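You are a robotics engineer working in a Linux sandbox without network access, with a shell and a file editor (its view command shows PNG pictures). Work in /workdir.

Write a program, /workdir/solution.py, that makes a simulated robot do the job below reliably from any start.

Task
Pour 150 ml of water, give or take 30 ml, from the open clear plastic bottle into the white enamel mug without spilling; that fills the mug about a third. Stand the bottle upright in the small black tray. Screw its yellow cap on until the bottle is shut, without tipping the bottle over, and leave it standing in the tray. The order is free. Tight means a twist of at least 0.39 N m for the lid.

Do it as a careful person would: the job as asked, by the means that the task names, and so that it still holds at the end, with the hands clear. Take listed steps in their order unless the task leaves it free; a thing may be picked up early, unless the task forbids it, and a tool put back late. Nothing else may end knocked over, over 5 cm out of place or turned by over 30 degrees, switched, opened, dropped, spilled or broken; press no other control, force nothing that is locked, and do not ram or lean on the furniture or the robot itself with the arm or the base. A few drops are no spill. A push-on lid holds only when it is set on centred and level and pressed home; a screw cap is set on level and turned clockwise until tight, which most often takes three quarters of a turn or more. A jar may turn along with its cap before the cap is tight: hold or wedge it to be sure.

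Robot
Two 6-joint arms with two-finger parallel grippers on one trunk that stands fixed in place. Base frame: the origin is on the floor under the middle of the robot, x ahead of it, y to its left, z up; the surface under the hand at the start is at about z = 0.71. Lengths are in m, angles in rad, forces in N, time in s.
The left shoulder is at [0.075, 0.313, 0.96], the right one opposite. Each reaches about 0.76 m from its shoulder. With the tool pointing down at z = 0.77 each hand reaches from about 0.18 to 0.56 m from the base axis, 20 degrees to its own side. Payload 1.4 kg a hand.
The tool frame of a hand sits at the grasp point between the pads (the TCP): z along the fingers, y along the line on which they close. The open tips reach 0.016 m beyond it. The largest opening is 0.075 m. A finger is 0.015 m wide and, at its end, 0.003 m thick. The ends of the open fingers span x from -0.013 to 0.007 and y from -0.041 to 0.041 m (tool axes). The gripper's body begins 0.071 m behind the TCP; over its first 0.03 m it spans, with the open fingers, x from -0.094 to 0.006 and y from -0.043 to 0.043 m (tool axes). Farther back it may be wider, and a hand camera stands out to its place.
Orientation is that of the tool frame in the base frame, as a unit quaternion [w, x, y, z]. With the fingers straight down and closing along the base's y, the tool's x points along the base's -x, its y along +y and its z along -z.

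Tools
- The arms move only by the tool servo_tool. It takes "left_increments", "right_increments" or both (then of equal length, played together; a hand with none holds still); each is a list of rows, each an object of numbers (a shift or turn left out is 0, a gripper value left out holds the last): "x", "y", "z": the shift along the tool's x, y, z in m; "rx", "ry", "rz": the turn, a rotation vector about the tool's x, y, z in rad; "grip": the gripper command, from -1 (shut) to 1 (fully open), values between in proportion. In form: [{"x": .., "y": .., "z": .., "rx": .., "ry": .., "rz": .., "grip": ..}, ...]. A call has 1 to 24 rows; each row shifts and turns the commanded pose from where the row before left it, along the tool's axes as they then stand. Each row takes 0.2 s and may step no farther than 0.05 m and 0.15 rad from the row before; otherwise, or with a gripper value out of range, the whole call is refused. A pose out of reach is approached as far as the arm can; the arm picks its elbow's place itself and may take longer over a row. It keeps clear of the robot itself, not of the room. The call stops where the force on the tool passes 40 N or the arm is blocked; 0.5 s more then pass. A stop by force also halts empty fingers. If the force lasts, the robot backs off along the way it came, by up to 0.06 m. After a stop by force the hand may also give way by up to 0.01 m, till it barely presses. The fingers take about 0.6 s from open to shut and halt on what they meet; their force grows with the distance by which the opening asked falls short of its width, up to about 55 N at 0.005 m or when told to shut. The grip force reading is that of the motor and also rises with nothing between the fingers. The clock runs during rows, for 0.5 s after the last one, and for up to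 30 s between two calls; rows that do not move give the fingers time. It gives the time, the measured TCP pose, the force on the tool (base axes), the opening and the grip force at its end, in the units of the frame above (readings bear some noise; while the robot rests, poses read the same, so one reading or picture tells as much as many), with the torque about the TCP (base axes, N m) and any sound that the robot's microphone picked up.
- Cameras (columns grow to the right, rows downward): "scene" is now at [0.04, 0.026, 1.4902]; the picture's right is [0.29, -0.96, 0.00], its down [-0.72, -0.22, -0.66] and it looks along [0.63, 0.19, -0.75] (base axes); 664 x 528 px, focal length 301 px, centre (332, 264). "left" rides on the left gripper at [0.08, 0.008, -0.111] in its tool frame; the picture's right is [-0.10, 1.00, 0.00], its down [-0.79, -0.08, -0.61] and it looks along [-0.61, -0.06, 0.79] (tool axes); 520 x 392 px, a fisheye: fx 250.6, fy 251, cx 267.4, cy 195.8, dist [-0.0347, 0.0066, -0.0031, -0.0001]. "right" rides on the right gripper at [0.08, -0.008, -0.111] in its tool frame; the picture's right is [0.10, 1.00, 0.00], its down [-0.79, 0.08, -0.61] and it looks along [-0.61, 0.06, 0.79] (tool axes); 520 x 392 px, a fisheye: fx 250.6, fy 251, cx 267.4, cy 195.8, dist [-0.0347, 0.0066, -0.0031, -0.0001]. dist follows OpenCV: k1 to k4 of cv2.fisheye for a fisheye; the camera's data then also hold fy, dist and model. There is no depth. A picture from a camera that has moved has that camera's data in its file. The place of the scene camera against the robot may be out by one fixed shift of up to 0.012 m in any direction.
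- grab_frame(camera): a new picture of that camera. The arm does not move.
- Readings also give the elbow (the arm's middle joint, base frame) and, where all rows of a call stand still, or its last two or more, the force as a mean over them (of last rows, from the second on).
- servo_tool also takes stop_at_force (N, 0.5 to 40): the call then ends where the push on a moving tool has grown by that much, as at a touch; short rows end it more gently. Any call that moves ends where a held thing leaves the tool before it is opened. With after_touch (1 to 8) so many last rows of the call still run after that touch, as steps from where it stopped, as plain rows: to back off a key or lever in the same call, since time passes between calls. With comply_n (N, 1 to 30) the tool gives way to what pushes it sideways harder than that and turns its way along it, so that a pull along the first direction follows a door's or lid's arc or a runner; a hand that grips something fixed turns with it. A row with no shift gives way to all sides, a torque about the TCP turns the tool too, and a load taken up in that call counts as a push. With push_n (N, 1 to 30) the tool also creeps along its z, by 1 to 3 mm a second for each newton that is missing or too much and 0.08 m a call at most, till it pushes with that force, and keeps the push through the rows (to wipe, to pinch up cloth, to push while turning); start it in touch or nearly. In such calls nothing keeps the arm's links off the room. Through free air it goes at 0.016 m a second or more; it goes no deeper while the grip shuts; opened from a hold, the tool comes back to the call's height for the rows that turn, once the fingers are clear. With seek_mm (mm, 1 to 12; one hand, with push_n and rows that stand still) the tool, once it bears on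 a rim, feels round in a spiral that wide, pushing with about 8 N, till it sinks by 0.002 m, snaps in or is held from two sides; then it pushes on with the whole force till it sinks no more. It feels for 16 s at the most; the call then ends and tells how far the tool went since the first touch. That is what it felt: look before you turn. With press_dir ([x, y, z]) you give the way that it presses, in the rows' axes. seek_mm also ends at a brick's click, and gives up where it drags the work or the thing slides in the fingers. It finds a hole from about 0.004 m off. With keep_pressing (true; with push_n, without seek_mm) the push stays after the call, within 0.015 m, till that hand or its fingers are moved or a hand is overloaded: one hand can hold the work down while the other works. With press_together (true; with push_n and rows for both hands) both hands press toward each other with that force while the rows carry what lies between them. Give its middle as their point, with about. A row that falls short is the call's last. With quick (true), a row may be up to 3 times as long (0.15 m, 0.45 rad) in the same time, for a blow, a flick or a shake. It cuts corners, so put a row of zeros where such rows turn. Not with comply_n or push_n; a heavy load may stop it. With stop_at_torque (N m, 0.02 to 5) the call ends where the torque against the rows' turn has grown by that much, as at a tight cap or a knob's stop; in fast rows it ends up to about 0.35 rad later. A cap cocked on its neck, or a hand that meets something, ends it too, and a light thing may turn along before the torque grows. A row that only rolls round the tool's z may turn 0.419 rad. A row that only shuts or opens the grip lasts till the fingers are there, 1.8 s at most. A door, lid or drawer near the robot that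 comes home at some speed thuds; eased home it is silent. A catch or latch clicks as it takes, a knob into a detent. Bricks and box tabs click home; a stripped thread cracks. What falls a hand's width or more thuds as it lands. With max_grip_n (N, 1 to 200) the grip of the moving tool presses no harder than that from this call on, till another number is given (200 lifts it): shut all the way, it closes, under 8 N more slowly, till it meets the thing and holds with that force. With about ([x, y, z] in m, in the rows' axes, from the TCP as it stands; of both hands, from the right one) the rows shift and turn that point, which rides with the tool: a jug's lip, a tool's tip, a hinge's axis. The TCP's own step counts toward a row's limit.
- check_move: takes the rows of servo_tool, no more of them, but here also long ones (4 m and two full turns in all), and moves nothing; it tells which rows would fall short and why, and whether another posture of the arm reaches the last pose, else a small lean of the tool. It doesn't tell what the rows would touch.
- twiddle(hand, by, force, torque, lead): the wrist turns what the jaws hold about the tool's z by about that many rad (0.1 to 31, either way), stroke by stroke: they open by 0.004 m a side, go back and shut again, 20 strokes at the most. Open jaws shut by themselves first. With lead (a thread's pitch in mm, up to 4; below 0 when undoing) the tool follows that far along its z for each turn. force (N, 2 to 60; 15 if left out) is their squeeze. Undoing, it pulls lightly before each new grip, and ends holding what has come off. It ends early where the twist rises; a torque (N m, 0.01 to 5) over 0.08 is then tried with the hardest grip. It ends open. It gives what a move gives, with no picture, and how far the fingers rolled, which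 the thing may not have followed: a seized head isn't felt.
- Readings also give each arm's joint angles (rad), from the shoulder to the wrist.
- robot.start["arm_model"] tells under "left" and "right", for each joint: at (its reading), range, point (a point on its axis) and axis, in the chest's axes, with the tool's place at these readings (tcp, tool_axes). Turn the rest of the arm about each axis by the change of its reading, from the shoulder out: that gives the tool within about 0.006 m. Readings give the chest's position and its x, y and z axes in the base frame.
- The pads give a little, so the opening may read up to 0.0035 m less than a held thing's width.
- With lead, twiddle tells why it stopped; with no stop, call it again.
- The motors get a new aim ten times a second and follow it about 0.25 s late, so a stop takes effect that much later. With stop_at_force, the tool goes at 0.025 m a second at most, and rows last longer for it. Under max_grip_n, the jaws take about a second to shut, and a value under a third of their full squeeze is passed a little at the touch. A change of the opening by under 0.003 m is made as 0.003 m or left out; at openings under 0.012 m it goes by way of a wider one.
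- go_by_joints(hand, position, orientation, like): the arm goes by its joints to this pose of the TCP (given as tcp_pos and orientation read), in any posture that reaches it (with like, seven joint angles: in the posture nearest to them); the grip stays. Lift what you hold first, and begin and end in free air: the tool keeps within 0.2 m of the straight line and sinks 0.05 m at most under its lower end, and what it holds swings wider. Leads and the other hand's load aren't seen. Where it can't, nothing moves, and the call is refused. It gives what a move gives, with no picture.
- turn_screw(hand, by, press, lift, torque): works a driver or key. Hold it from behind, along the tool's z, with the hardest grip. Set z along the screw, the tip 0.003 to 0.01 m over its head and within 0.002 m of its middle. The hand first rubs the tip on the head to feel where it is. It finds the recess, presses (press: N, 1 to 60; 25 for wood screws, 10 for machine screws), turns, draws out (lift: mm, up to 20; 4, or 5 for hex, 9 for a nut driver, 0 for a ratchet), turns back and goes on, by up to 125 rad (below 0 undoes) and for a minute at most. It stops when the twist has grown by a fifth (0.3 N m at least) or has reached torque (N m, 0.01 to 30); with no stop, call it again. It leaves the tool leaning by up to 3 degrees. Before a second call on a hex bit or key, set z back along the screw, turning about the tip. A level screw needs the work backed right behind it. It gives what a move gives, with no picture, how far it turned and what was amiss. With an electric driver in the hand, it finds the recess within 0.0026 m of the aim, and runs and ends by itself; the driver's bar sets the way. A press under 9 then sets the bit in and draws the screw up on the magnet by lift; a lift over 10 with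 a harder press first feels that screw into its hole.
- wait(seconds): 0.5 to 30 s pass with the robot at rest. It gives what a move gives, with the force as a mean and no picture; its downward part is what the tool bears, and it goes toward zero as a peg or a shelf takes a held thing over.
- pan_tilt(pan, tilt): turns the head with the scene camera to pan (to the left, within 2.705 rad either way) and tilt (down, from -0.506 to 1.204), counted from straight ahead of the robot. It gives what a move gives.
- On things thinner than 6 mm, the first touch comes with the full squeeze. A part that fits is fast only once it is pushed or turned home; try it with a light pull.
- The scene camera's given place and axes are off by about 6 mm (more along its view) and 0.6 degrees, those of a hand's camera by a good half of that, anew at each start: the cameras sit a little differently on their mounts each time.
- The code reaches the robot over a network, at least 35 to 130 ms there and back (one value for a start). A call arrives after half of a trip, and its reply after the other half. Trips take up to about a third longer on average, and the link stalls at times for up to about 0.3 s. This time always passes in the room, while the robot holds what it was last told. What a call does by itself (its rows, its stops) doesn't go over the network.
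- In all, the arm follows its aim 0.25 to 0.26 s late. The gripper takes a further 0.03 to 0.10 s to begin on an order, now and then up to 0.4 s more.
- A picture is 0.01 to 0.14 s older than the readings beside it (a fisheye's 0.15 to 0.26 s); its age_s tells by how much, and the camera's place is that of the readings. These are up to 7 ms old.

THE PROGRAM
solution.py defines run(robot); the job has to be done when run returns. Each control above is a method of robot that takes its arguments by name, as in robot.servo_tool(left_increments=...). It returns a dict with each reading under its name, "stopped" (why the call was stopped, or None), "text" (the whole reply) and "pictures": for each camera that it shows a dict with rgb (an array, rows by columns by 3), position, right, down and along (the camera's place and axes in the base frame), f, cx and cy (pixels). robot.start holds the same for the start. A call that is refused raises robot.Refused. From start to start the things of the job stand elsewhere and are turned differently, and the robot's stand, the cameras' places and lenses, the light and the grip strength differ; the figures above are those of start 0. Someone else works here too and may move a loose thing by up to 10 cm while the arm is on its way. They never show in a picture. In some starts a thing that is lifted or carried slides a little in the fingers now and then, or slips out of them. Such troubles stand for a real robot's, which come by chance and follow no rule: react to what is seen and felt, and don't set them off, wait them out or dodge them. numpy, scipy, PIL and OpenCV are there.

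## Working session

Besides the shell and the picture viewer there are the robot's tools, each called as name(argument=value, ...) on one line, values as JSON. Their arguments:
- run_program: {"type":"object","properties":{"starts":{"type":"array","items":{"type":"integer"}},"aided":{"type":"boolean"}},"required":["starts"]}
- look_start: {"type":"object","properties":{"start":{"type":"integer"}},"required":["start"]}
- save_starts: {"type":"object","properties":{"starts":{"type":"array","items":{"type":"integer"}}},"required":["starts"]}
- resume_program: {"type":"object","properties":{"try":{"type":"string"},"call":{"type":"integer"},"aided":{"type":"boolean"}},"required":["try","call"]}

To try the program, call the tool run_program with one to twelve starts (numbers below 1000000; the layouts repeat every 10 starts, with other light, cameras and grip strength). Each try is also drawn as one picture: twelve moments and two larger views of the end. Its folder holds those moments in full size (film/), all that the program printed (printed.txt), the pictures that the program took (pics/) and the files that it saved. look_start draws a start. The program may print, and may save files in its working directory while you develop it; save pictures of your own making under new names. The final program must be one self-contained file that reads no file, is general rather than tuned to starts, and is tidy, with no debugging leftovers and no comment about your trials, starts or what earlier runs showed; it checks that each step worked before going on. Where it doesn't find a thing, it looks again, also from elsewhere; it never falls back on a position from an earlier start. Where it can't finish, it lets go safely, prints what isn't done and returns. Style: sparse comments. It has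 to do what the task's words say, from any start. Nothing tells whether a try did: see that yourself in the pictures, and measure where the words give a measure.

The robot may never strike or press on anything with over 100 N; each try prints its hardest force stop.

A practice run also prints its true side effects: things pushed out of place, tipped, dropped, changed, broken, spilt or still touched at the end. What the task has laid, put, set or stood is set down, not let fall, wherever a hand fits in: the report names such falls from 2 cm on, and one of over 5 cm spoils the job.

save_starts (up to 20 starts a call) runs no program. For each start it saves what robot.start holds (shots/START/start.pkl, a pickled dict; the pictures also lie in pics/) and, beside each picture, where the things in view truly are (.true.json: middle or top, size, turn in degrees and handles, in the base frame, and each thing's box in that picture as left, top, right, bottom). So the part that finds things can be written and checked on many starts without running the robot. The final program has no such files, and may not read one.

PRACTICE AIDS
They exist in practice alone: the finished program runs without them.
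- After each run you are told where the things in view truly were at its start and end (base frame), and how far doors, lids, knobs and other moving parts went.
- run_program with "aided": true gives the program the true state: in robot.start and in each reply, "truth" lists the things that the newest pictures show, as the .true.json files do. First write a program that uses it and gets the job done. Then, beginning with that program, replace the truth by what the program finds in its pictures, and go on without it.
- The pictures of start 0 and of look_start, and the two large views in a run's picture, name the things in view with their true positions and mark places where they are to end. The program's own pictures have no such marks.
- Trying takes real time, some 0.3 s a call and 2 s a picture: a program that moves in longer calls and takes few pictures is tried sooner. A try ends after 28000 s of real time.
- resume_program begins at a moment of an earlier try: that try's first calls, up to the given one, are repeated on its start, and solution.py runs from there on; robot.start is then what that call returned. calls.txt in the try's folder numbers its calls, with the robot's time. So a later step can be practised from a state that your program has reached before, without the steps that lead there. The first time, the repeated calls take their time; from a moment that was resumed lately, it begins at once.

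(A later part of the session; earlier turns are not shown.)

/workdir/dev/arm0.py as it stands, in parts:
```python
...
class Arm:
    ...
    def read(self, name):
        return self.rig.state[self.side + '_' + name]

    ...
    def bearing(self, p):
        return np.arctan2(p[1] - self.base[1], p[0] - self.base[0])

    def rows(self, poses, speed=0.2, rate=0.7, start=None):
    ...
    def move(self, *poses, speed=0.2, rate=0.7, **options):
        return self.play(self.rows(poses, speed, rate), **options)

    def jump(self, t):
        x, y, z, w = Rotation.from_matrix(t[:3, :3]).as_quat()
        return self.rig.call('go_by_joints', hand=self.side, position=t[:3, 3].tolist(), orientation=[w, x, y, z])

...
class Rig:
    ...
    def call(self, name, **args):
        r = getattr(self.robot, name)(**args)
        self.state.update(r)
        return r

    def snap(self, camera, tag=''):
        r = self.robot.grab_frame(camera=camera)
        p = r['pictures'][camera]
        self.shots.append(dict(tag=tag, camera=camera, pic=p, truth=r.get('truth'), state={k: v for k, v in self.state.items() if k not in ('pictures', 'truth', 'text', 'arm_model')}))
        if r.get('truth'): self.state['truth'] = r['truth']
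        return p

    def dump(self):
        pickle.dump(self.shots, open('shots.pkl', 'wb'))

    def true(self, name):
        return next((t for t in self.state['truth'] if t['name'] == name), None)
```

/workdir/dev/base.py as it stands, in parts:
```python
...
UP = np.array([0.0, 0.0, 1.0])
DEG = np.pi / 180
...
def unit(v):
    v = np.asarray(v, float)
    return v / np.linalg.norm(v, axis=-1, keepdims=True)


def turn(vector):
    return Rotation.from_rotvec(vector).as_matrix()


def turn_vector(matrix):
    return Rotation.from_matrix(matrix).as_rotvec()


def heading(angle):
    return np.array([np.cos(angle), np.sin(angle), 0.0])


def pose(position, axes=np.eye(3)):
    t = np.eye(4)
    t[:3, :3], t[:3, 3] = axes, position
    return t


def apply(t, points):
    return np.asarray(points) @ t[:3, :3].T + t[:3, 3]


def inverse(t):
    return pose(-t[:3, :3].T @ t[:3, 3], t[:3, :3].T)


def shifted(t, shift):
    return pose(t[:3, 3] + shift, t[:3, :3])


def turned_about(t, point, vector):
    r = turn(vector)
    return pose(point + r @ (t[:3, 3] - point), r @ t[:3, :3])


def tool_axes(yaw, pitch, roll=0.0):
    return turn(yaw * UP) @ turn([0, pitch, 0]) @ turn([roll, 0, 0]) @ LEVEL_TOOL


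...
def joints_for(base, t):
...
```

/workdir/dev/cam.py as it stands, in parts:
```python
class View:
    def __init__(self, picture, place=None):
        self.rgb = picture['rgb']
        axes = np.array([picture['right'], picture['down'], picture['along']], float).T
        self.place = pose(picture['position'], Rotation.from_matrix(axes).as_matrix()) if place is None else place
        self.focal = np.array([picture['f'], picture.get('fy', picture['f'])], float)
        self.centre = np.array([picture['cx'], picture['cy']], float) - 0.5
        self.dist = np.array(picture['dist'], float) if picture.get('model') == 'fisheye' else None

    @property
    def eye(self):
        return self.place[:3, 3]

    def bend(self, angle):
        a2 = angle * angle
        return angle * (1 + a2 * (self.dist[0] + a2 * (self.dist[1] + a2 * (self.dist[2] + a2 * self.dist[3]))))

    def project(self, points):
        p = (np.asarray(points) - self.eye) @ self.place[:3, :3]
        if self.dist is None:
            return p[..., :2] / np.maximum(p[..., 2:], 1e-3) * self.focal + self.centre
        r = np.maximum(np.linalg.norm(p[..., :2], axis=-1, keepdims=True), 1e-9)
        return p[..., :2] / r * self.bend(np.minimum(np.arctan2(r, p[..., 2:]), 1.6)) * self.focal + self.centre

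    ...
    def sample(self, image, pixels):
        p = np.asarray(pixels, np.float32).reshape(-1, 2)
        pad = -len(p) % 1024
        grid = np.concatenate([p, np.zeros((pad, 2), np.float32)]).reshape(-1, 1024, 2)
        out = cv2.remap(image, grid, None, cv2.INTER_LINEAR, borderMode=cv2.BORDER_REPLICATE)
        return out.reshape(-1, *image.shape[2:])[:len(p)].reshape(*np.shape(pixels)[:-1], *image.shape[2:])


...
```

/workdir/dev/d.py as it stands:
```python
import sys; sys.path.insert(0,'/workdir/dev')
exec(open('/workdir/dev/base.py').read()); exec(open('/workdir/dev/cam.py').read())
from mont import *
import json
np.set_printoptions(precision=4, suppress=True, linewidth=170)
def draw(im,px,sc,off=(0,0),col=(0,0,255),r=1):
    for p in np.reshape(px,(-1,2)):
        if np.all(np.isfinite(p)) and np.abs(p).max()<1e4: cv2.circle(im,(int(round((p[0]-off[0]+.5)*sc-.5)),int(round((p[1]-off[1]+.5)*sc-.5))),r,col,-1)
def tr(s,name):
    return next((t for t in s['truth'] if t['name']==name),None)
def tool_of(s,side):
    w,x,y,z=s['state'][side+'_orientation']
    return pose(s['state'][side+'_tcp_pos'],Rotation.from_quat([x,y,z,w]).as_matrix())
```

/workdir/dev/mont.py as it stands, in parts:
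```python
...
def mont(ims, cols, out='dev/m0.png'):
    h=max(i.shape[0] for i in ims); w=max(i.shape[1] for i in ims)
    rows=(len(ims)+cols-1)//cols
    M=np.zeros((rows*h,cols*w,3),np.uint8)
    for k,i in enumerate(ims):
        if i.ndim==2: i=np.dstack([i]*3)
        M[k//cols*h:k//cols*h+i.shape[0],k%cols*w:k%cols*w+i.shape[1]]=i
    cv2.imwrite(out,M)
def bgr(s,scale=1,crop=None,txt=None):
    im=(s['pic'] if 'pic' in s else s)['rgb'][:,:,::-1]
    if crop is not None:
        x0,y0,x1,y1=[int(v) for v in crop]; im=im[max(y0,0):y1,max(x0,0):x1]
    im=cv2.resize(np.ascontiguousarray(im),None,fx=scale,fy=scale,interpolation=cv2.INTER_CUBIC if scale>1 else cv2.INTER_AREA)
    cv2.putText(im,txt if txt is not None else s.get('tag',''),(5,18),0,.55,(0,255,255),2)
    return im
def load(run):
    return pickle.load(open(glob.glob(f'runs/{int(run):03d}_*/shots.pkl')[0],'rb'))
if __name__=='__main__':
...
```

View /workdir/dev/m0.png

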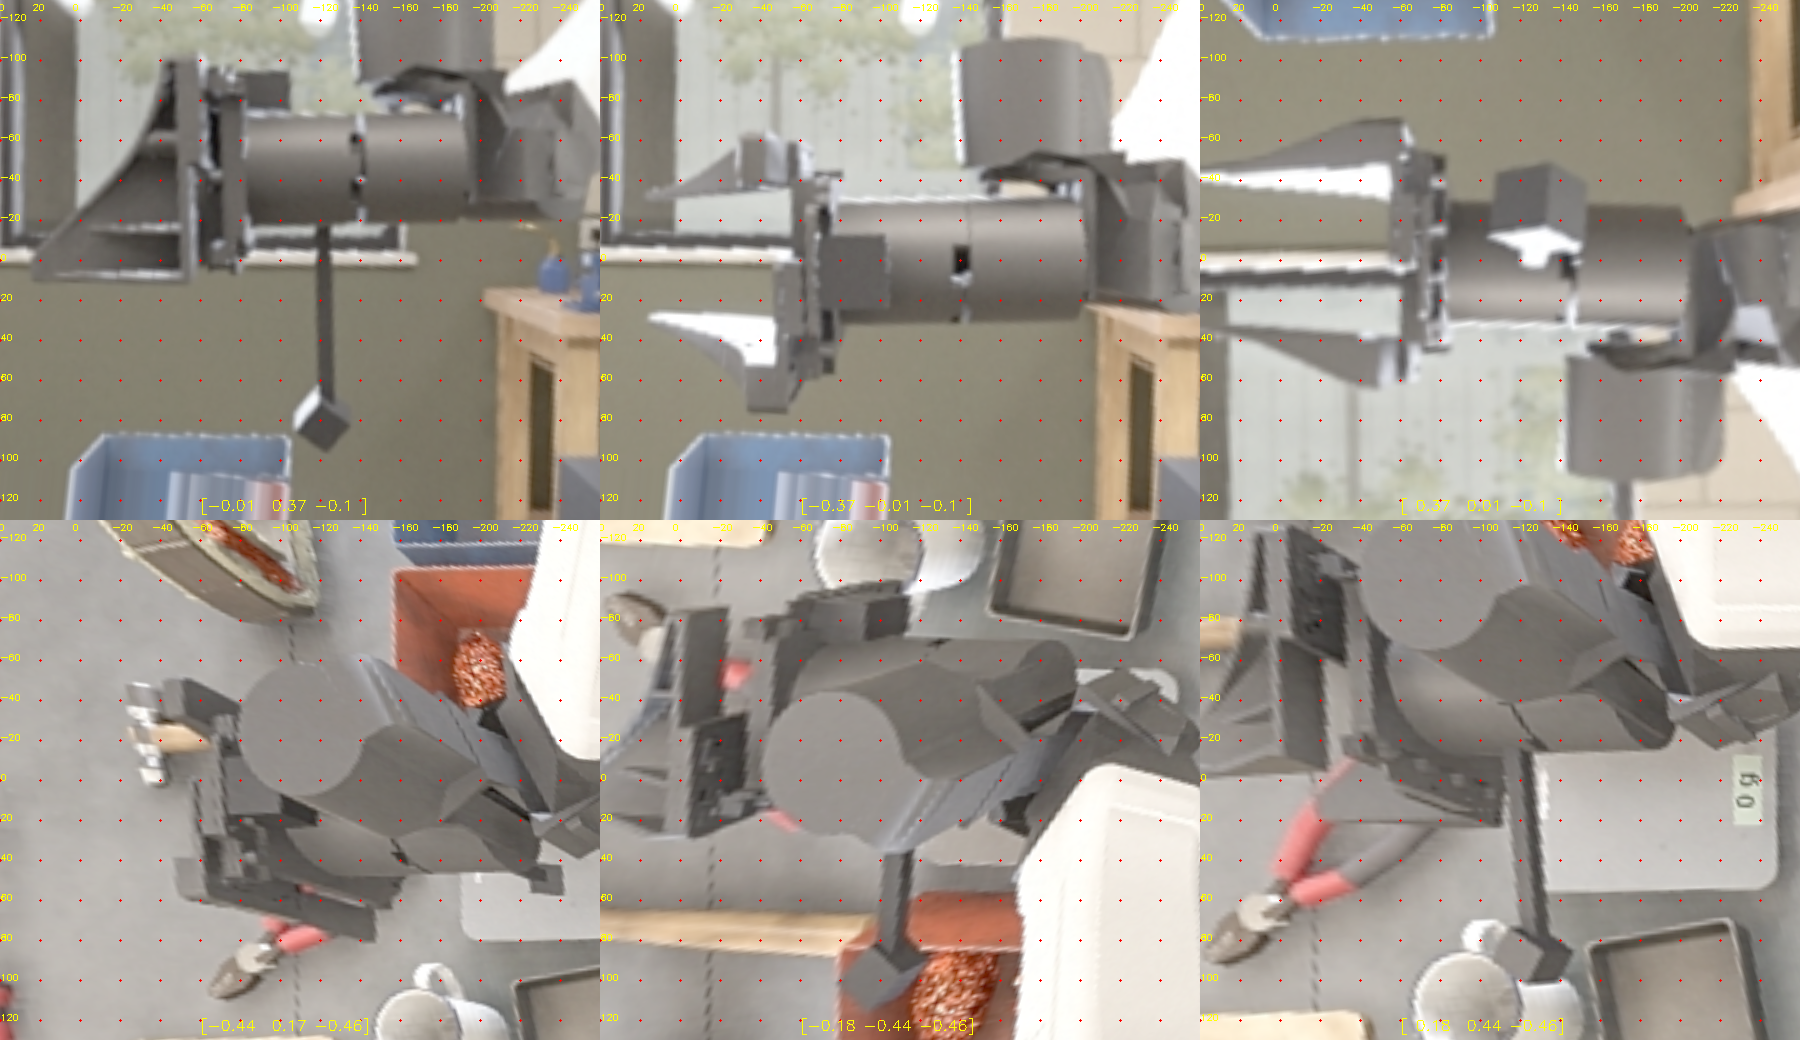

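```bash
cd /workdir; cat > dev/vis.py <<'EOF'


LIGHT, GREEN, YELLOW, BLUE = range(4)


def colour_maps(rgb, blur):
    r, g, b = cv2.split(cv2.GaussianBlur(rgb.astype(np.float32), (0, 0), blur))
    grey = (r + g + b) / 3
    return cv2.merge([np.log(grey + 15), (g - np.maximum(r, b)) / (grey + 25), (np.minimum(r, g) - b) / (grey + 25),
                      (b - (r + g) / 2) / (grey + 25)])


class Outline:
    """Edges of a thing in its own frame; across each, one colour map falls by about `step` going outward."""

    def __init__(self):
        self.rows, self.groups = [], 0

    def add(self, points, tangents, outward, colour, step, pad=0.0, joins=False):
        self.groups += not joins
        for p, t, o in zip(*np.broadcast_arrays(np.atleast_2d(points), tangents, outward)):
            self.rows.append([*p, *t, *o, colour, step, pad, self.groups - 1])
        return self

    def arc(self, radius, height, angles, lift, colour, step, spread=0.0, **options):
        out = np.stack([np.cos(angles), np.sin(angles), 0 * angles], -1)
        return self.add(radius * out + height * UP, np.cross(UP, out), spread * out + lift * UP, colour, step, **options)

    def flanks(self, radius, heights, eye, colour, step, joins=False):
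        a = np.arccos(min(radius / np.hypot(*eye[:2]), 0.9))
        for s in (1, -1):
            self.add(radius * heading(s * a) + np.outer(heights, UP), UP, heading(s * a), colour, step, joins=joins or s < 0)
        return self

    def trace(self, view, places):
        e = np.array(self.rows)
        axes = np.swapaxes(places[..., :3, :3], -1, -2)
        points = e[:, :3] @ axes + places[..., None, :3, 3]
        pixels = view.project(points)
        along = view.project(points + 1e-3 * e[:, 3:6] @ axes) - pixels
        outward = view.project(points + 1e-3 * e[:, 6:9] @ axes) - pixels
        normals = unit(along[..., ::-1] * [1, -1] + 1e-9)
        normals *= np.where((normals * outward).sum(-1, keepdims=True) < 0, -1, 1)
        pad = e[:, 11] * view.focal[0] / np.linalg.norm(points - view.eye, axis=-1)
        return pixels + normals * np.where(pad > 0, np.hypot(pad, 0.8), 0)[..., None], normals

    def contrast(self, view, pixels, normals, blur):
        e = np.array(self.rows)
        maps = view.maps(blur)
        fall = view.sample(maps, pixels - 1.3 * blur * normals) - view.sample(maps, pixels + 1.3 * blur * normals)
        return fall[..., np.arange(len(e)), e[:, 9].astype(int)] / e[:, 10] * view.inside(pixels)

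    def group_means(self, values):
        member = np.array(self.rows)[:, 12, None] == np.arange(self.groups)
        return values @ (member / np.maximum(member.sum(0), 1))

    def score(self, view, places, blur):
        means = self.group_means(np.tanh(self.contrast(view, *self.trace(view, places), blur)))
        return np.exp(np.log(np.maximum(means, 0.02)).mean(-1))


def spaced(half_angle, count, middle=0.0):
    return middle + np.linspace(-half_angle, half_angle, count)


def around(count):
    return (np.arange(count) + 0.5) * 2 * np.pi / count


def bottle_outline(eye, n, neck=True):
    near = spaced(np.arccos(min(BOTTLE_RADIUS / np.hypot(*eye[:2]), 0.9)) - 0.3, n)
    o = Outline().arc(BOTTLE_RADIUS, LABEL_FOOT, near, -1, GREEN, 0.25)
    o.arc(BOTTLE_RADIUS, LABEL_LINE, near[::2], 1, GREEN, 0.12, pad=0.0007, joins=True)
    o.arc(BOTTLE_RADIUS, LABEL_LINE, near[::2], -1, GREEN, 0.12, pad=0.0007, joins=True)
    o.flanks(BOTTLE_RADIUS, np.linspace(LABEL_FOOT + 0.021, LABEL_LINE - 0.004, n // 2), eye, LIGHT, 0.25)
    o.arc(BOTTLE_RADIUS, LABEL_LINE, near[::2], -1, LIGHT, -0.2, pad=0.0007, joins=True)
    return o.arc(RING_RADIUS, RING_HEIGHT, around(n), 0, YELLOW, 0.15, spread=1, pad=RING_HALF) if neck else o


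def mug_outline(eye, n):
    o = Outline().arc(MUG_RIM, MUG_HEIGHT - RIM_HALF, around(2 * n), 0, LIGHT, -0.25, spread=-1, pad=RIM_HALF)
    o.arc(MUG_RIM, MUG_HEIGHT - RIM_HALF, around(n), 0, BLUE, 0.05, spread=-1, pad=RIM_HALF)
    o.arc(MUG_RIM, MUG_HEIGHT - RIM_HALF, around(n), 0, BLUE, 0.05, spread=1, pad=RIM_HALF, joins=True)
    o.arc(MUG_RIM, MUG_HEIGHT - RIM_HALF, spaced(1.0, n // 2), 0, LIGHT, -0.25, spread=1, pad=RIM_HALF)
    return o.flanks(MUG_WALL, np.linspace(0.02, 0.06, n // 4), eye, LIGHT, 0.2, joins=True)


def cap_outline(eye, n):
    o = Outline().flanks(CAP_RADIUS, np.linspace(0.003, CAP_HEIGHT - 0.003, max(n // 4, 2)), eye, YELLOW, 0.35)
    o.arc(CAP_RADIUS, 0, spaced(1.1, n // 2, 0 if eye[2] > 0 else np.pi), -1, YELLOW, 0.35)
    return o.arc(CAP_RADIUS - 0.0005, CAP_HEIGHT, spaced(1.1, n // 2, np.pi if eye[2] > CAP_HEIGHT else 0), 1, YELLOW, 0.35)


def tray_outline(eye, n):
    o = Outline()
    for k in range(4):
        out, along = heading(k * np.pi / 2), heading((k + 1) * np.pi / 2)
        half, reach = TRAY_HALF[k % 2], TRAY_HALF[1 - k % 2] - 0.015
        line = np.outer(np.linspace(-reach, reach, n // 2), along)
        top, foot = line + half * out + TRAY_HEIGHT * UP, line + (half - TRAY_TAPER) * out
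        facing = np.dot(eye - top[0], np.cross(along, top[0] - foot[0])) > 0
        o.add(foot if facing else top, along, out, LIGHT, -0.3)
        o.add(top - TRAY_WALL * out if facing else foot - TRAY_WALL * out + TRAY_FLOOR * UP, along, -out, LIGHT, -0.3, joins=True)
    return o


def facing(place, eye):
    local = apply(inverse(place), eye)
    return place @ pose([0, 0, 0], turn(np.arctan2(local[1], local[0]) * UP))


def outline_at(shape, place, eye, n):
    if shape is not tray_outline:
        place = facing(place, eye)
    return shape(apply(inverse(place), eye), n), place


def refine(view, shape, place, slack, lean, reaches=(6, 3, 2, 1.5), anchor=None, pivot=0.0):
    """Fits the outline to the picture's edges. slack (m) and lean (rad, per axis) say how far it may leave anchor."""
    anchor = place if anchor is None else anchor
    for reach in reaches:
        outline, start = outline_at(shape, place, view.eye, 24)
        pixels, normals = outline.trace(view, start)
        steps = np.arange(-reach, reach + 0.01, 0.25)
        contrast = outline.contrast(view, pixels + steps[:, None, None] * normals, normals, 0.7 if reach < 4 else 1.2)
        peak = (contrast * np.exp(-0.3 * (steps[:, None] / reach) ** 2)).argmax(0)
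        index = np.arange(len(peak))
        lobe = np.maximum(contrast - 0.75 * contrast[peak, index], 0) * (np.abs(steps[:, None] - steps[peak]) <= 1.5) + 1e-9
        found = pixels + ((lobe * steps[:, None]).sum(0) / lobe.sum(0))[:, None] * normals
        weight = np.clip(1.4 * contrast[peak, index] - 0.4, 0, 1) * (peak > 0) * (peak < len(steps) - 1)
        middle = apply(place, pivot * UP)

        def moved(x, t):
            return shifted(turned_about(t, middle, x[3:] * 0.05), x[:3] * 0.01)

        def misfit(x):
            return ((outline.trace(view, moved(x, start))[0] - found) * normals).sum(-1)

        def cost(x):
            e, t, soft = misfit(x), moved(x, place), max(0.25 * reach, 0.5)
            prior = np.r_[(apply(t, pivot * UP) - apply(anchor, pivot * UP)) / slack,
                          turn_vector(t[:3, :3] @ anchor[:3, :3].T) / lean]
            return np.r_[weight * np.sign(e) * soft * np.sqrt(np.log1p((e / soft) ** 2)) / 0.7, prior]

        x = least_squares(cost, np.zeros(6), method='lm', max_nfev=120).x
        place, support = moved(x, place), outline.group_means(weight * (np.abs(misfit(x)) < 1.0))
    return place, support


def search(view, shape, places, blur, count=3):
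    """The best few of many candidate places, well apart from each other."""
    outline, start = outline_at(shape, places[len(places) // 2], view.eye, 10)
    tried = places.copy()
    if shape is not tray_outline:
        local = np.einsum('kji,kj->ki', places[:, :3, :3], view.eye - places[:, :3, 3])
        tried[:, :3, :3] = places[:, :3, :3] @ turn(np.outer(np.arctan2(local[:, 1], local[:, 0]), UP))
    scores = np.concatenate([outline.score(view, part, blur) for part in np.array_split(tried, len(tried) // 2000 + 1)])
    best = []
    for _ in range(count):
        k = scores.argmax()
        best.append((scores[k], places[k]))
        scores = np.where(np.linalg.norm(places[:, :3, 3] - places[k, :3, 3], axis=1) < 0.02, 0, scores)
    return best


def spread_over(place, offsets):
    places = np.tile(place, (len(offsets), 1, 1))
    places[:, :3, 3] += offsets
    return places


def grid(*ranges):
    return np.stack(np.meshgrid(*ranges, indexing='ij'), -1).reshape(-1, len(ranges))
EOF
cat > dev/dims.py <<'EOF'

TABLE = 0.71
BOTTLE_RADIUS, BOTTLE_HEIGHT, LABEL_FOOT, LABEL_LINE = 0.032, 0.213, 0.060, 0.110
RING_RADIUS, RING_HEIGHT, RING_HALF = 0.0145, 0.197, 0.0017
MUG_RIM, RIM_HALF, MUG_WALL, MUG_HEIGHT = 0.0415, 0.0015, 0.041, 0.08
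CAP_RADIUS, CAP_HEIGHT = 0.016, 0.013
TRAY_HALF, TRAY_HEIGHT, TRAY_TAPER, TRAY_WALL, TRAY_FLOOR = (0.075, 0.065), 0.03, 0.0, 0.003, 0.003
EOF
python3 - <<'EOF'
s=open('/workdir/dev/cam.py').read()
s=s.replace("""    @property
    def eye""","""        self.cache = {}

    def maps(self, blur):
        if blur not in self.cache:
            self.cache[blur] = colour_maps(self.rgb, blur)
        return self.cache[blur]

    def inside(self, pixels, margin=2):
        return ((pixels > margin) & (pixels < np.array(self.rgb.shape[1::-1]) - 1 - margin)).all(-1)

    @property
    def eye""").replace("else None\n\n        self.cache","else None\n        self.cache")
open('/workdir/dev/cam.py','w').write(s)
s=open('/workdir/dev/d.py').read()
s=s.replace("from mont","exec(open('/workdir/dev/dims.py').read()); exec(open('/workdir/dev/vis.py').read())\nfrom mont")
s+='''
def overlay(im,v,shape,place,sc,off=(0,0),col=(0,0,255)):
    o,p=outline_at(shape,place,v.eye,24)
    draw(im,o.trace(v,p)[0],sc,off,col)
'''
open('/workdir/dev/d.py','w').write(s)
EOF
cat > dev/t1.py <<'EOF'
exec(open('dev/d.py').read())
ims=[]
for i in eval(sys.argv[1]):
    d=pickle.load(open(f'shots/{i}/start.pkl','rb'))
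    T={t['name']:t for t in json.load(open(f'shots/{i}/pics/000_scene.true.json'))['things']}
    v=View(d['pictures']['scene'])
    c=v.project([.58,.03,.75]); off=(int(c[0])-95,int(c[1])-60)
    im=bgr(d['pictures']['scene'],2.5,(off[0],off[1],off[0]+190,off[1]+130),str(i))
    line=f'{i:2d} '
    for name,shape in (('water bottle',bottle_outline),('enamel mug',mug_outline),('lid',cap_outline),('small tray',tray_outline)):
        t0=time.time()
        if shape is tray_outline:
            g=grid(np.arange(.35,.9,.008),np.arange(-.45,.5,.008),[TABLE])
            best=sorted([b for a in np.arange(0,180,12)*DEG for b in search(v,shape,spread_over(pose([0,0,0],turn(a*UP)),g),1.2,2)],key=lambda b:-b[0])
            best=best[:1]+[b for b in best if np.linalg.norm(b[1][:3,3]-best[0][1][:3,3])>.03]
        else:
            best=search(v,shape,spread_over(np.eye(4),grid(np.arange(.35,.9,.004),np.arange(-.45,.5,.004),[TABLE])),0.9)
        p,sup=refine(v,shape,best[0][1],np.array([.02,.02,.0005]),np.array([.003,.003,.3]),(2,1.5,1.5))
        overlay(im,v,shape,p,2.5,off)
        e=(p[:2,3]-T[name]['centre'][:2])*1000 if name in T else p[:2,3]*1000
        line+=f'| {best[0][0]:.2f} {best[1][0]:.2f} e {e[0]:4.0f} {e[1]:4.0f} s {sup.min():.2f} t{time.time()-t0:.1f}'
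    print(line); ims.append(im)
mont(ims[:16],4)
EOF
python3 dev/t1.py "range(20)"
```

```text
 0 | 0.29 0.20 e   -1   -2 s 0.04 t0.6| 0.35 0.18 e    3   12 s 0.31 t1.2| 0.58 0.20 e   -0   -1 s 0.27 t0.2| 0.38 0.23 e    1   -1 s 0.50 t1.8
 1 | 0.39 0.25 e   -1    9 s 0.27 t0.5| 0.39 0.18 e   -2   25 s 0.42 t0.8| 0.65 0.19 e  668   91 s 0.46 t0.2| 0.42 0.24 e   -8   10 s 0.11 t1.3
 2 | 0.27 0.13 e   17   -1 s 0.08 t0.5| 0.30 0.18 e   20  -25 s 0.32 t0.9| 0.71 0.20 e   19   -3 s 0.63 t0.2| 0.37 0.25 e   15   -2 s 0.26 t1.3
 3 | 0.27 0.21 e   23   -5 s 0.06 t0.5| 0.33 0.20 e   30    5 s 0.13 t0.8| 0.60 0.22 e  694   72 s 0.35 t0.2| 0.51 0.25 e    9   -9 s 0.45 t1.2
 4 | 0.29 0.18 e   15    6 s 0.08 t0.5| 0.41 0.19 e   15   20 s 0.40 t1.0| 0.67 0.20 e  685  -63 s 0.51 t0.2| 0.30 0.25 e   12   11 s 0.03 t1.3
 5 | 0.37 0.15 e   -0    0 s 0.12 t0.5| 0.28 0.20 e    4   13 s 0.24 t0.8| 0.62 0.25 e    0    2 s 0.40 t0.2| 0.56 0.25 e   -8    3 s 0.22 t1.2
 6 | 0.37 0.19 e   19    8 s 0.29 t0.4| 0.40 0.19 e   17   23 s 0.15 t0.6| 0.59 0.19 e   22    8 s 0.31 t0.2| 0.35 0.24 e   19   11 s 0.01 t1.2
 7 | 0.18 0.17 e -116  201 s 0.03 t0.4| 0.30 0.25 e    9   -0 s 0.31 t0.9| 0.54 0.32 e  674   68 s 0.18 t0.2| 0.62 0.30 e    0  -17 s 0.50 t1.2
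 8 | 0.32 0.23 e   12    1 s 0.29 t0.4| 0.38 0.19 e   12   15 s 0.29 t0.8| 0.66 0.17 e  683   31 s 0.41 t0.2| 0.31 0.21 e    7  -25 s 0.00 t1.2
 9 | 0.26 0.19 e   16   -0 s 0.00 t0.5| 0.31 0.24 e   16   11 s 0.29 t0.8| 0.58 0.19 e  684   78 s 0.32 t0.2| 0.29 0.29 e    7    2 s 0.02 t1.1
10 | 0.32 0.18 e    6    8 s 0.10 t0.5| 0.47 0.20 e    4   20 s 0.14 t0.8| 0.65 0.21 e    5    7 s 0.42 t0.2| 0.35 0.29 e   -2    6 s 0.50 t1.3
11 | 0.23 0.16 e   -0   23 s 0.13 t0.4| 0.31 0.27 e   -1   40 s 0.44 t0.8| 0.57 0.17 e  667  106 s 0.25 t0.1| 0.47 0.30 e   -8   26 s 0.20 t1.2
12 | 0.21 0.14 e   -5   -0 s 0.06 t0.5| 0.41 0.19 e   -5  -15 s 0.19 t0.7| 0.61 0.22 e   -4    0 s 0.34 t0.2| 0.31 0.25 e  -10   -2 s 0.00 t1.2
13 | 0.35 0.21 e   12    5 s 0.08 t0.5| 0.43 0.28 e   13   19 s 0.47 t0.9| 0.59 0.21 e  681   87 s 0.32 t0.2| 0.64 0.29 e    3    4 s 0.50 t1.2
14 | 0.28 0.17 e   12  -13 s 0.05 t0.5| 0.20 0.20 e -295 -202 s 0.06 t0.7| 0.65 0.19 e  682  -83 s 0.46 t0.2| 0.27 0.26 e    7   -8 s 0.04 t1.3
15 | 0.39 0.16 e   11   -1 s 0.13 t0.6| 0.30 0.20 e   20    8 s 0.13 t0.7| 0.58 0.26 e   13   -3 s 0.39 t0.2| 0.54 0.26 e    6   -3 s 0.27 t1.3
16 | 0.25 0.15 e   -1   10 s 0.12 t0.5| 0.35 0.20 e   -4   25 s 0.29 t0.9| 0.68 0.19 e   -2   13 s 0.47 t0.1| 0.37 0.23 e   -9   16 s 0.02 t1.1
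17 | 0.21 0.18 e   12    1 s 0.01 t0.4| 0.27 0.25 e    7   12 s 0.31 t0.6| 0.55 0.22 e  678   80 s 0.28 t0.1| 0.60 0.29 e   -2   -1 s 0.43 t1.1
18 | 0.36 0.21 e    3   -6 s 0.22 t0.4| 0.38 0.24 e    2    8 s 0.38 t0.6| 0.65 0.29 e    1   -6 s 0.49 t0.2| 0.32 0.26 e   -3  -30 s 0.00 t1.0
19 | 0.22 0.19 e   11   15 s 0.02 t0.5| 0.30 0.17 e    7   29 s 0.31 t0.6| 0.59 0.18 e  677   94 s 0.33 t0.1| 0.39 0.33 e    0   18 s 0.12 t1.1
```

View /workdir/dev/m0.png

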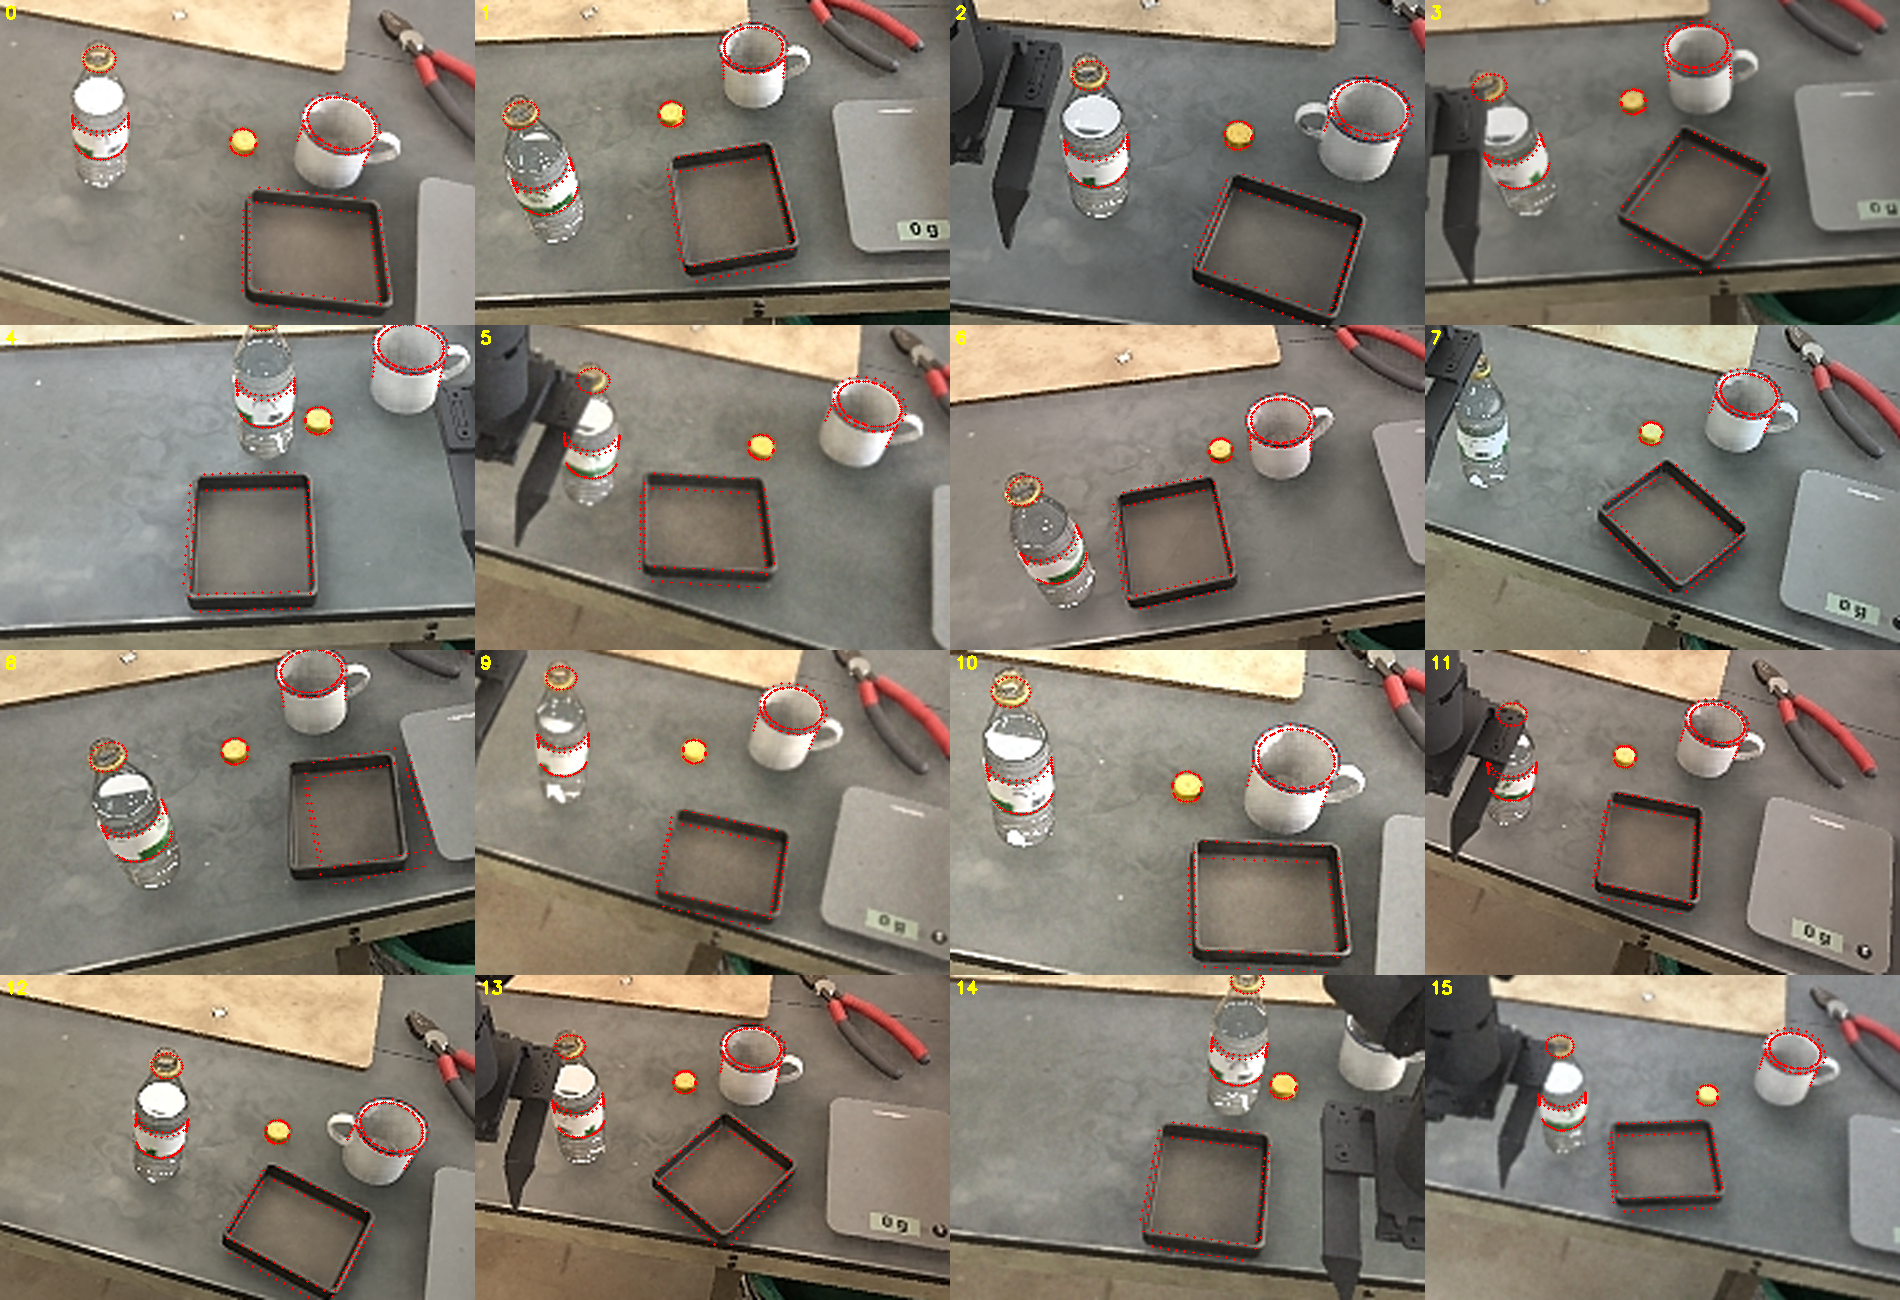

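```bash
cd /workdir; cat > dev/e4.py <<'EOF'

def run(robot):
    rig = Rig(robot)
    L, R = rig.left, rig.right
    b = np.array(rig.true('water bottle')['centre']); m = np.array(rig.true('enamel mug')['centre']); c = np.array(rig.true('lid')['centre']); t = np.array(rig.true('small tray')['centre'])
    def look(arm, target, yaw, pitch, local, tag):
        axes = tool_axes(arm.bearing(target) + yaw * DEG, pitch * DEG)
        T = pose(target - axes @ local, axes)
        if joints_for(arm.base, T)[1] < 0:
            print('skip', tag); return
        arm.move(T); rig.call('wait', seconds=0.5)
        rig.snap(arm.side, tag)
    park = lambda a, s: a.jump(pose([0.33, s * 0.40, 1.02], tool_axes(0, 50 * DEG)))
    try:
        park(R, -1); park(L, 1)
        rig.call('pan_tilt', pan=0.05, tilt=0.9)
        rig.snap('scene', 'all')
        ring = np.array([b[0], b[1], 0.907])
        for yaw, p, loc in ((0, 60, (0, 0, .09)), (0, 45, (0.02, 0, .07)), (-30, 45, (0.02, 0, .06)), (-30, 45, (0.015, 0, .04)), (-30, 30, (0.02, 0, .06)), (0, 80, (0, 0, .05)), (0, 80, (0, 0, .1))):
            look(L, ring, yaw, p, loc, 'ring')
        park(L, 1)
        for yaw, p, loc in ((0, 70, (0, 0, .17)), (20, 60, (0.03, 0, .15)), (-15, 80, (0, 0, .12))):
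            look(R, t, yaw, p, loc, 'tray')
        rim = m + [0, 0.016, 0.04]
        for yaw, p, loc in ((0, 60, (0.03, 0, .14)), (0, 60, (0.03, 0, .08)), (0, 45, (0.05, 0, .1)), (20, 30, (0.07, 0, .08)), (0, 65, (0.01, 0, .06))):
            look(R, rim, yaw, p, loc, 'mug')
        R.move(shifted(R.tool, 0.1 * UP))
        for yaw, p, loc in ((0, 50, (0.03, 0, .16)), (0, 52, (0.02, 0, .10)), (0, 52, (0.015, 0, .065))):
            look(R, c, yaw, p, loc, 'cap')
    finally:
        rig.dump()
EOF
cat dev/base.py dev/dims.py dev/cam.py dev/vis.py dev/arm0.py dev/e4.py > solution.py
```

```text
(no output)
```

run_program(starts=[10,6], aided=true)

```text
start 10: the program ran to its end; ended at 43 s after 51 calls; force stops 0; side effects: mug is still touched; picture: runs/006_start10/film.png
truly, at the start (base frame, m): water bottle middle [0.539, 0.193, 0.816], turned -158.0 degrees; enamel mug middle [0.624, -0.088, 0.75], turned -89.0 degrees; small tray middle [0.489, -0.07, 0.725], turned 99.0 degrees; scrap scale tare button middle [0.429, -0.32, 0.729], slid to -0.0 (shut 0.0, open 0.002); scrap scale middle [0.515, -0.265, 0.719], turned -90.0 degrees; finished copper bundle middle [0.5, -0.46, 0.737], turned -105.0 degrees; copper bin middle [0.52, -0.455, 0.752], turned -90.0 degrees; finished copper bundle middle [0.585, -0.45, 0.737], turned -80.0 degrees; copper wire ball middle [0.421, 0.487, 0.728], turned -62.0 degrees; plastic bin middle [0.52, -0.625, 0.752], turned -90.0 degrees; plain winding frame middle [0.5, 0.581, 0.791], turned -53.0 degrees; nearly stripped stator middle [0.533, 0.606, 0.791], turned -53.0 degrees; pliers handle middle [0.769, -0.212, 0.721], turned to 0.0 degrees (shut 0.0, open 32.0); copper wire middle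 [0.557, 0.544, 0.771]; terminal winding frame middle [0.566, 0.631, 0.792], turned -53.0 degrees; lid middle [0.62, 0.03, 0.716], turned -90.0 degrees
truly, at the end (base frame, m): water bottle middle [0.539, 0.193, 0.816], turned -158.0 degrees; enamel mug middle [0.628, -0.093, 0.75], turned -90.0 degrees; small tray middle [0.489, -0.07, 0.725], turned 99.0 degrees; lid middle [0.62, 0.03, 0.716], turned -90.0 degrees; spring clip middle [0.813, 0.158, 0.726], turned -60.0 degrees; pliers handle middle [0.769, -0.212, 0.721], turned to 0.0 degrees (shut 0.0, open 32.0); scrap scale middle [0.515, -0.265, 0.719], turned -90.0 degrees; copper wire ball middle [0.421, 0.487, 0.728], turned -62.0 degrees; combination pliers middle [0.815, -0.222, 0.72], turned -138.0 degrees; plain winding frame middle [0.5, 0.581, 0.791], turned -53.0 degrees; copper wire middle [0.557, 0.544, 0.771]; nearly stripped stator middle [0.533, 0.606, 0.791], turned -53.0 degrees; scrap scale tare button middle [0.429, -0.32, 0.729], slid to -0.0 (shut 0.0, open 0.002); terminal winding frame middle [0.566, 0.631, 0.792], turned -53.0 degrees; basin middle [0.542, -0.252, 0.419], turned -90.0 degrees
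truly, parts that move: scrap scale tare button slides from 0 (shut) to 2 (open) mm: -0 at the start, -0 to -0 on the way, -0 at the end; pliers handle turns from 0 (shut) to 32 (open) degrees: 0 at the start, 0 to 0 on the way, 0 at the end
skip ring
skip ring
skip mug

start 6: the program ran to its end; ended at 50 s after 57 calls; force stops 0; side effects: mug is still touched; picture: runs/006_start6/film.png
truly, at the start (base frame, m): water bottle middle [0.453, 0.178, 0.816], turned -29.0 degrees; enamel mug middle [0.607, -0.116, 0.75], turned -77.0 degrees; small tray middle [0.486, 0.049, 0.725], turned -175.0 degrees; scrap scale tare button middle [0.429, -0.37, 0.729], slid to -0.0 (shut 0.0, open 0.002); scrap scale middle [0.515, -0.315, 0.719], turned -90.0 degrees; finished copper bundle middle [0.5, -0.51, 0.737], turned -105.0 degrees; copper bin middle [0.52, -0.505, 0.752], turned -90.0 degrees; finished copper bundle middle [0.585, -0.5, 0.737], turned -80.0 degrees; copper wire ball middle [0.421, 0.437, 0.728], turned -62.0 degrees; plain winding frame middle [0.5, 0.531, 0.791], turned -53.0 degrees; nearly stripped stator middle [0.533, 0.556, 0.791], turned -53.0 degrees; lid middle [0.62, -0.02, 0.716], turned -90.0 degrees; pliers handle middle [0.769, -0.262, 0.721], turned to 0.0 degrees (shut 0.0, open 32.0); terminal winding frame middle [0.566, 0.581, 0.792], turned -53.0 degrees; copper wire middle [0.557, 0.494, 0.771]; plastic bin middle [0.52, -0.675, 0.752], turned -90.0 degrees
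truly, at the end (base frame, m): water bottle middle [0.453, 0.178, 0.816], turned -29.0 degrees; enamel mug middle [0.617, -0.102, 0.75], turned -87.0 degrees; small tray middle [0.486, 0.049, 0.725], turned -175.0 degrees; lid middle [0.62, -0.02, 0.716], turned -90.0 degrees; spring clip middle [0.813, 0.108, 0.726], turned -60.0 degrees; pliers handle middle [0.769, -0.262, 0.721], turned to 0.0 degrees (shut 0.0, open 32.0); copper wire ball middle [0.421, 0.437, 0.728], turned -62.0 degrees; scrap scale middle [0.515, -0.315, 0.719], turned -90.0 degrees; plain winding frame middle [0.5, 0.531, 0.791], turned -53.0 degrees; combination pliers middle [0.815, -0.272, 0.72], turned -138.0 degrees; nearly stripped stator middle [0.533, 0.556, 0.791], turned -53.0 degrees; copper wire middle [0.557, 0.494, 0.771]; terminal winding frame middle [0.566, 0.581, 0.792], turned -53.0 degrees; scrap scale tare button middle [0.429, -0.37, 0.729], slid to -0.0 (shut 0.0, open 0.002)
truly, parts that move: scrap scale tare button slides from 0 (shut) to 2 (open) mm: -0 at the start, -0 to -0 on the way, -0 at the end; pliers handle turns from 0 (shut) to 32 (open) degrees: 0 at the start, 0 to 0 on the way, 0 at the end
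skip tray
```

```bash
cd /workdir; python3 - <<'EOF'
s=open('/workdir/dev/mont.py').read()
s=s.replace("""    return pickle.load(open(glob.glob(f'runs/{int(run):03d}_*/shots.pkl')[0],'rb'))""","""    r,_,st=str(run).partition(':')
    return pickle.load(open(glob.glob(f'runs/{int(r):03d}_start{st or "*"}/shots.pkl')[0],'rb'))""")
open('/workdir/dev/mont.py','w').write(s)
EOF
python3 dev/mont.py 6:6 | tr '\n' ';'; python3 dev/mont.py 6:6 "[2,3,4,5,6,8,10,11,13,15,16,17]" 4 0.95
```

```text
0 scene all;1 left ring;2 left ring;3 left ring;4 left ring;5 left ring;6 left ring;7 left ring;8 right tray;9 right tray;10 right mug;11 right mug;12 right mug;13 right mug;14 right mug;15 right cap;16 right cap;17 right cap;
```

View /workdir/dev/m0.png

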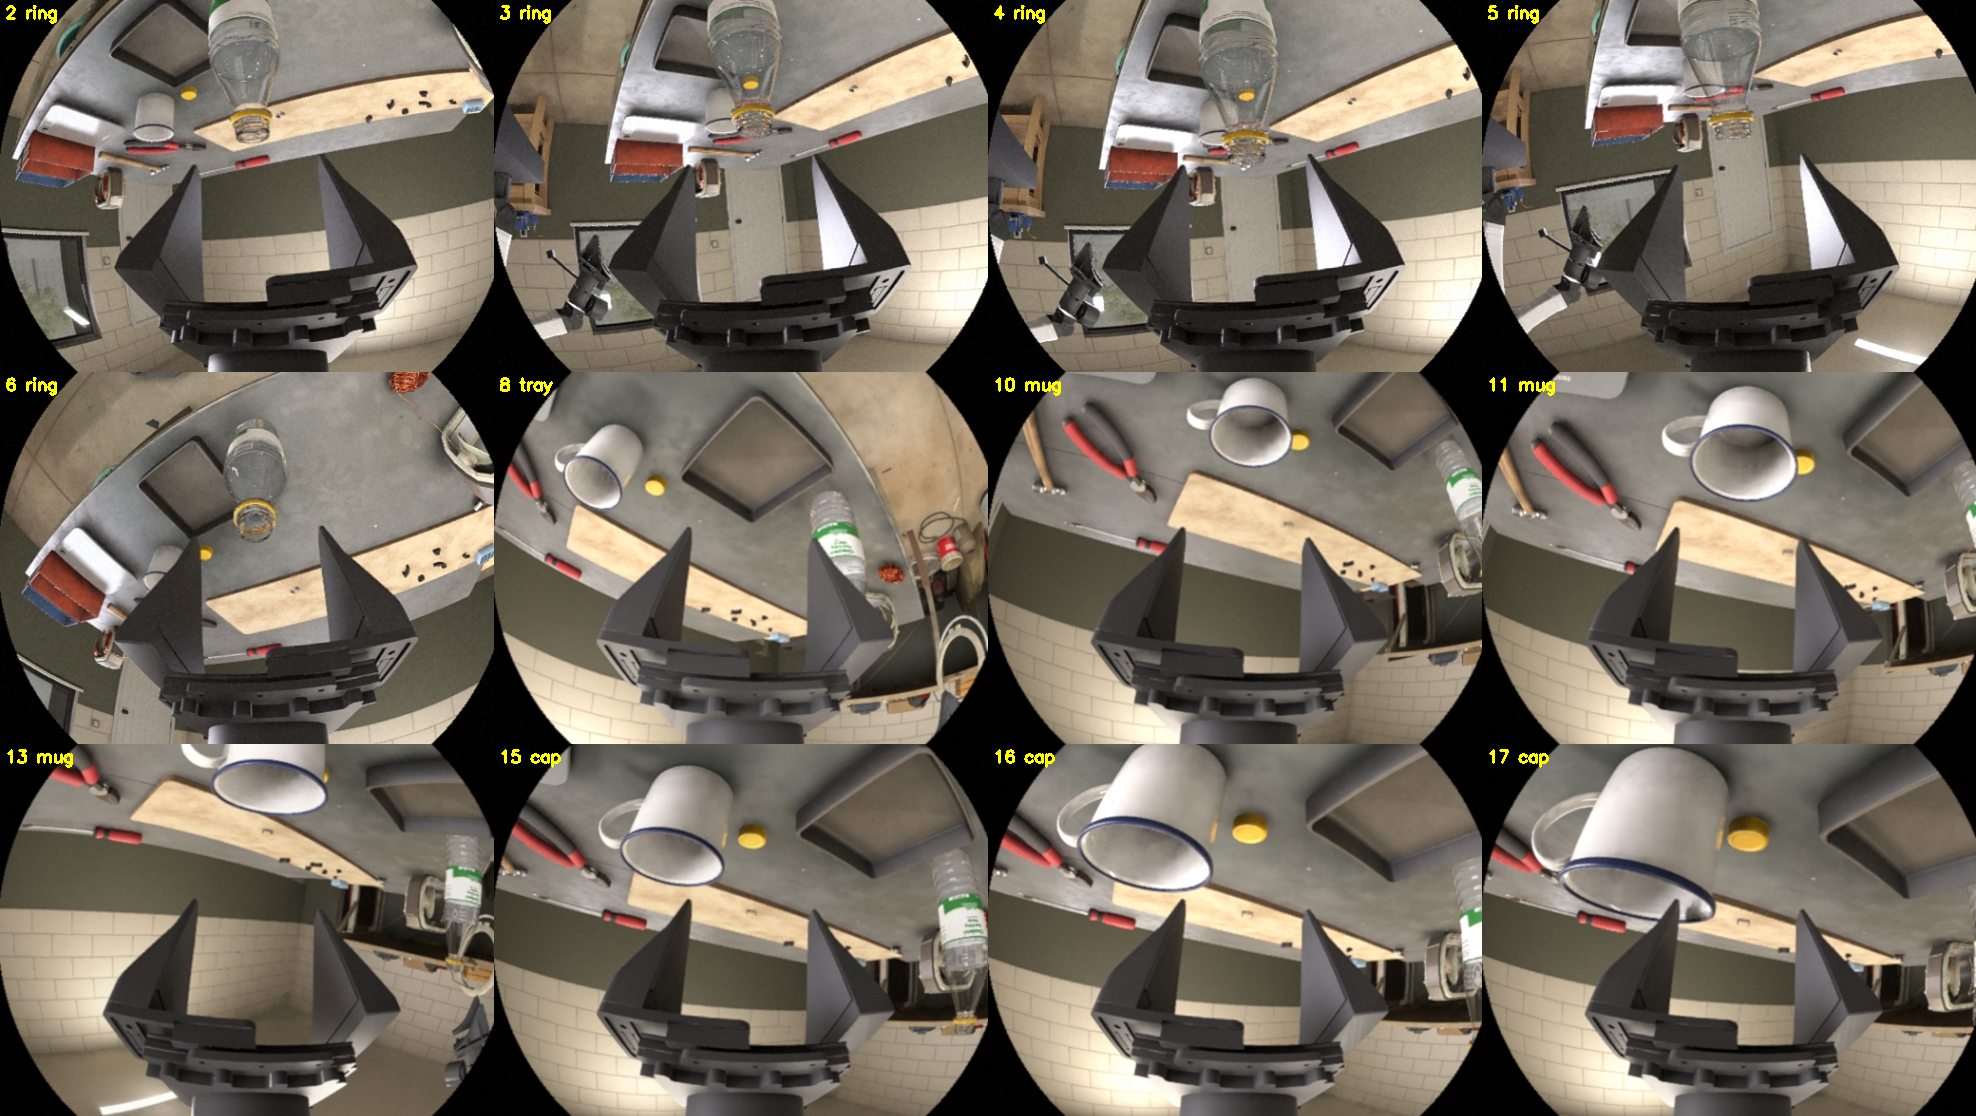

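```bash
cd /workdir; python3 - <<'EOF'
exec(open('dev/d.py').read())
S=load('6:6'); Q=load('6:10')
def z(s,c,w=40,sc=6): return bgr(s,sc,(c[0]-w,c[1]-w,c[0]+w,c[1]+w),'')[::-1,::-1]
ims=[z(S[2],(265,125)),z(S[4],(272,150)),z(S[5],(265,125)),z(S[6],(268,155)),z(S[17],(280,95)),z(S[16],(275,90)),z(S[8],(277,92),96,2.5),z(S[11],(270,80),80,3)]
mont(ims,4)
EOF
```

```text
(no output)
```

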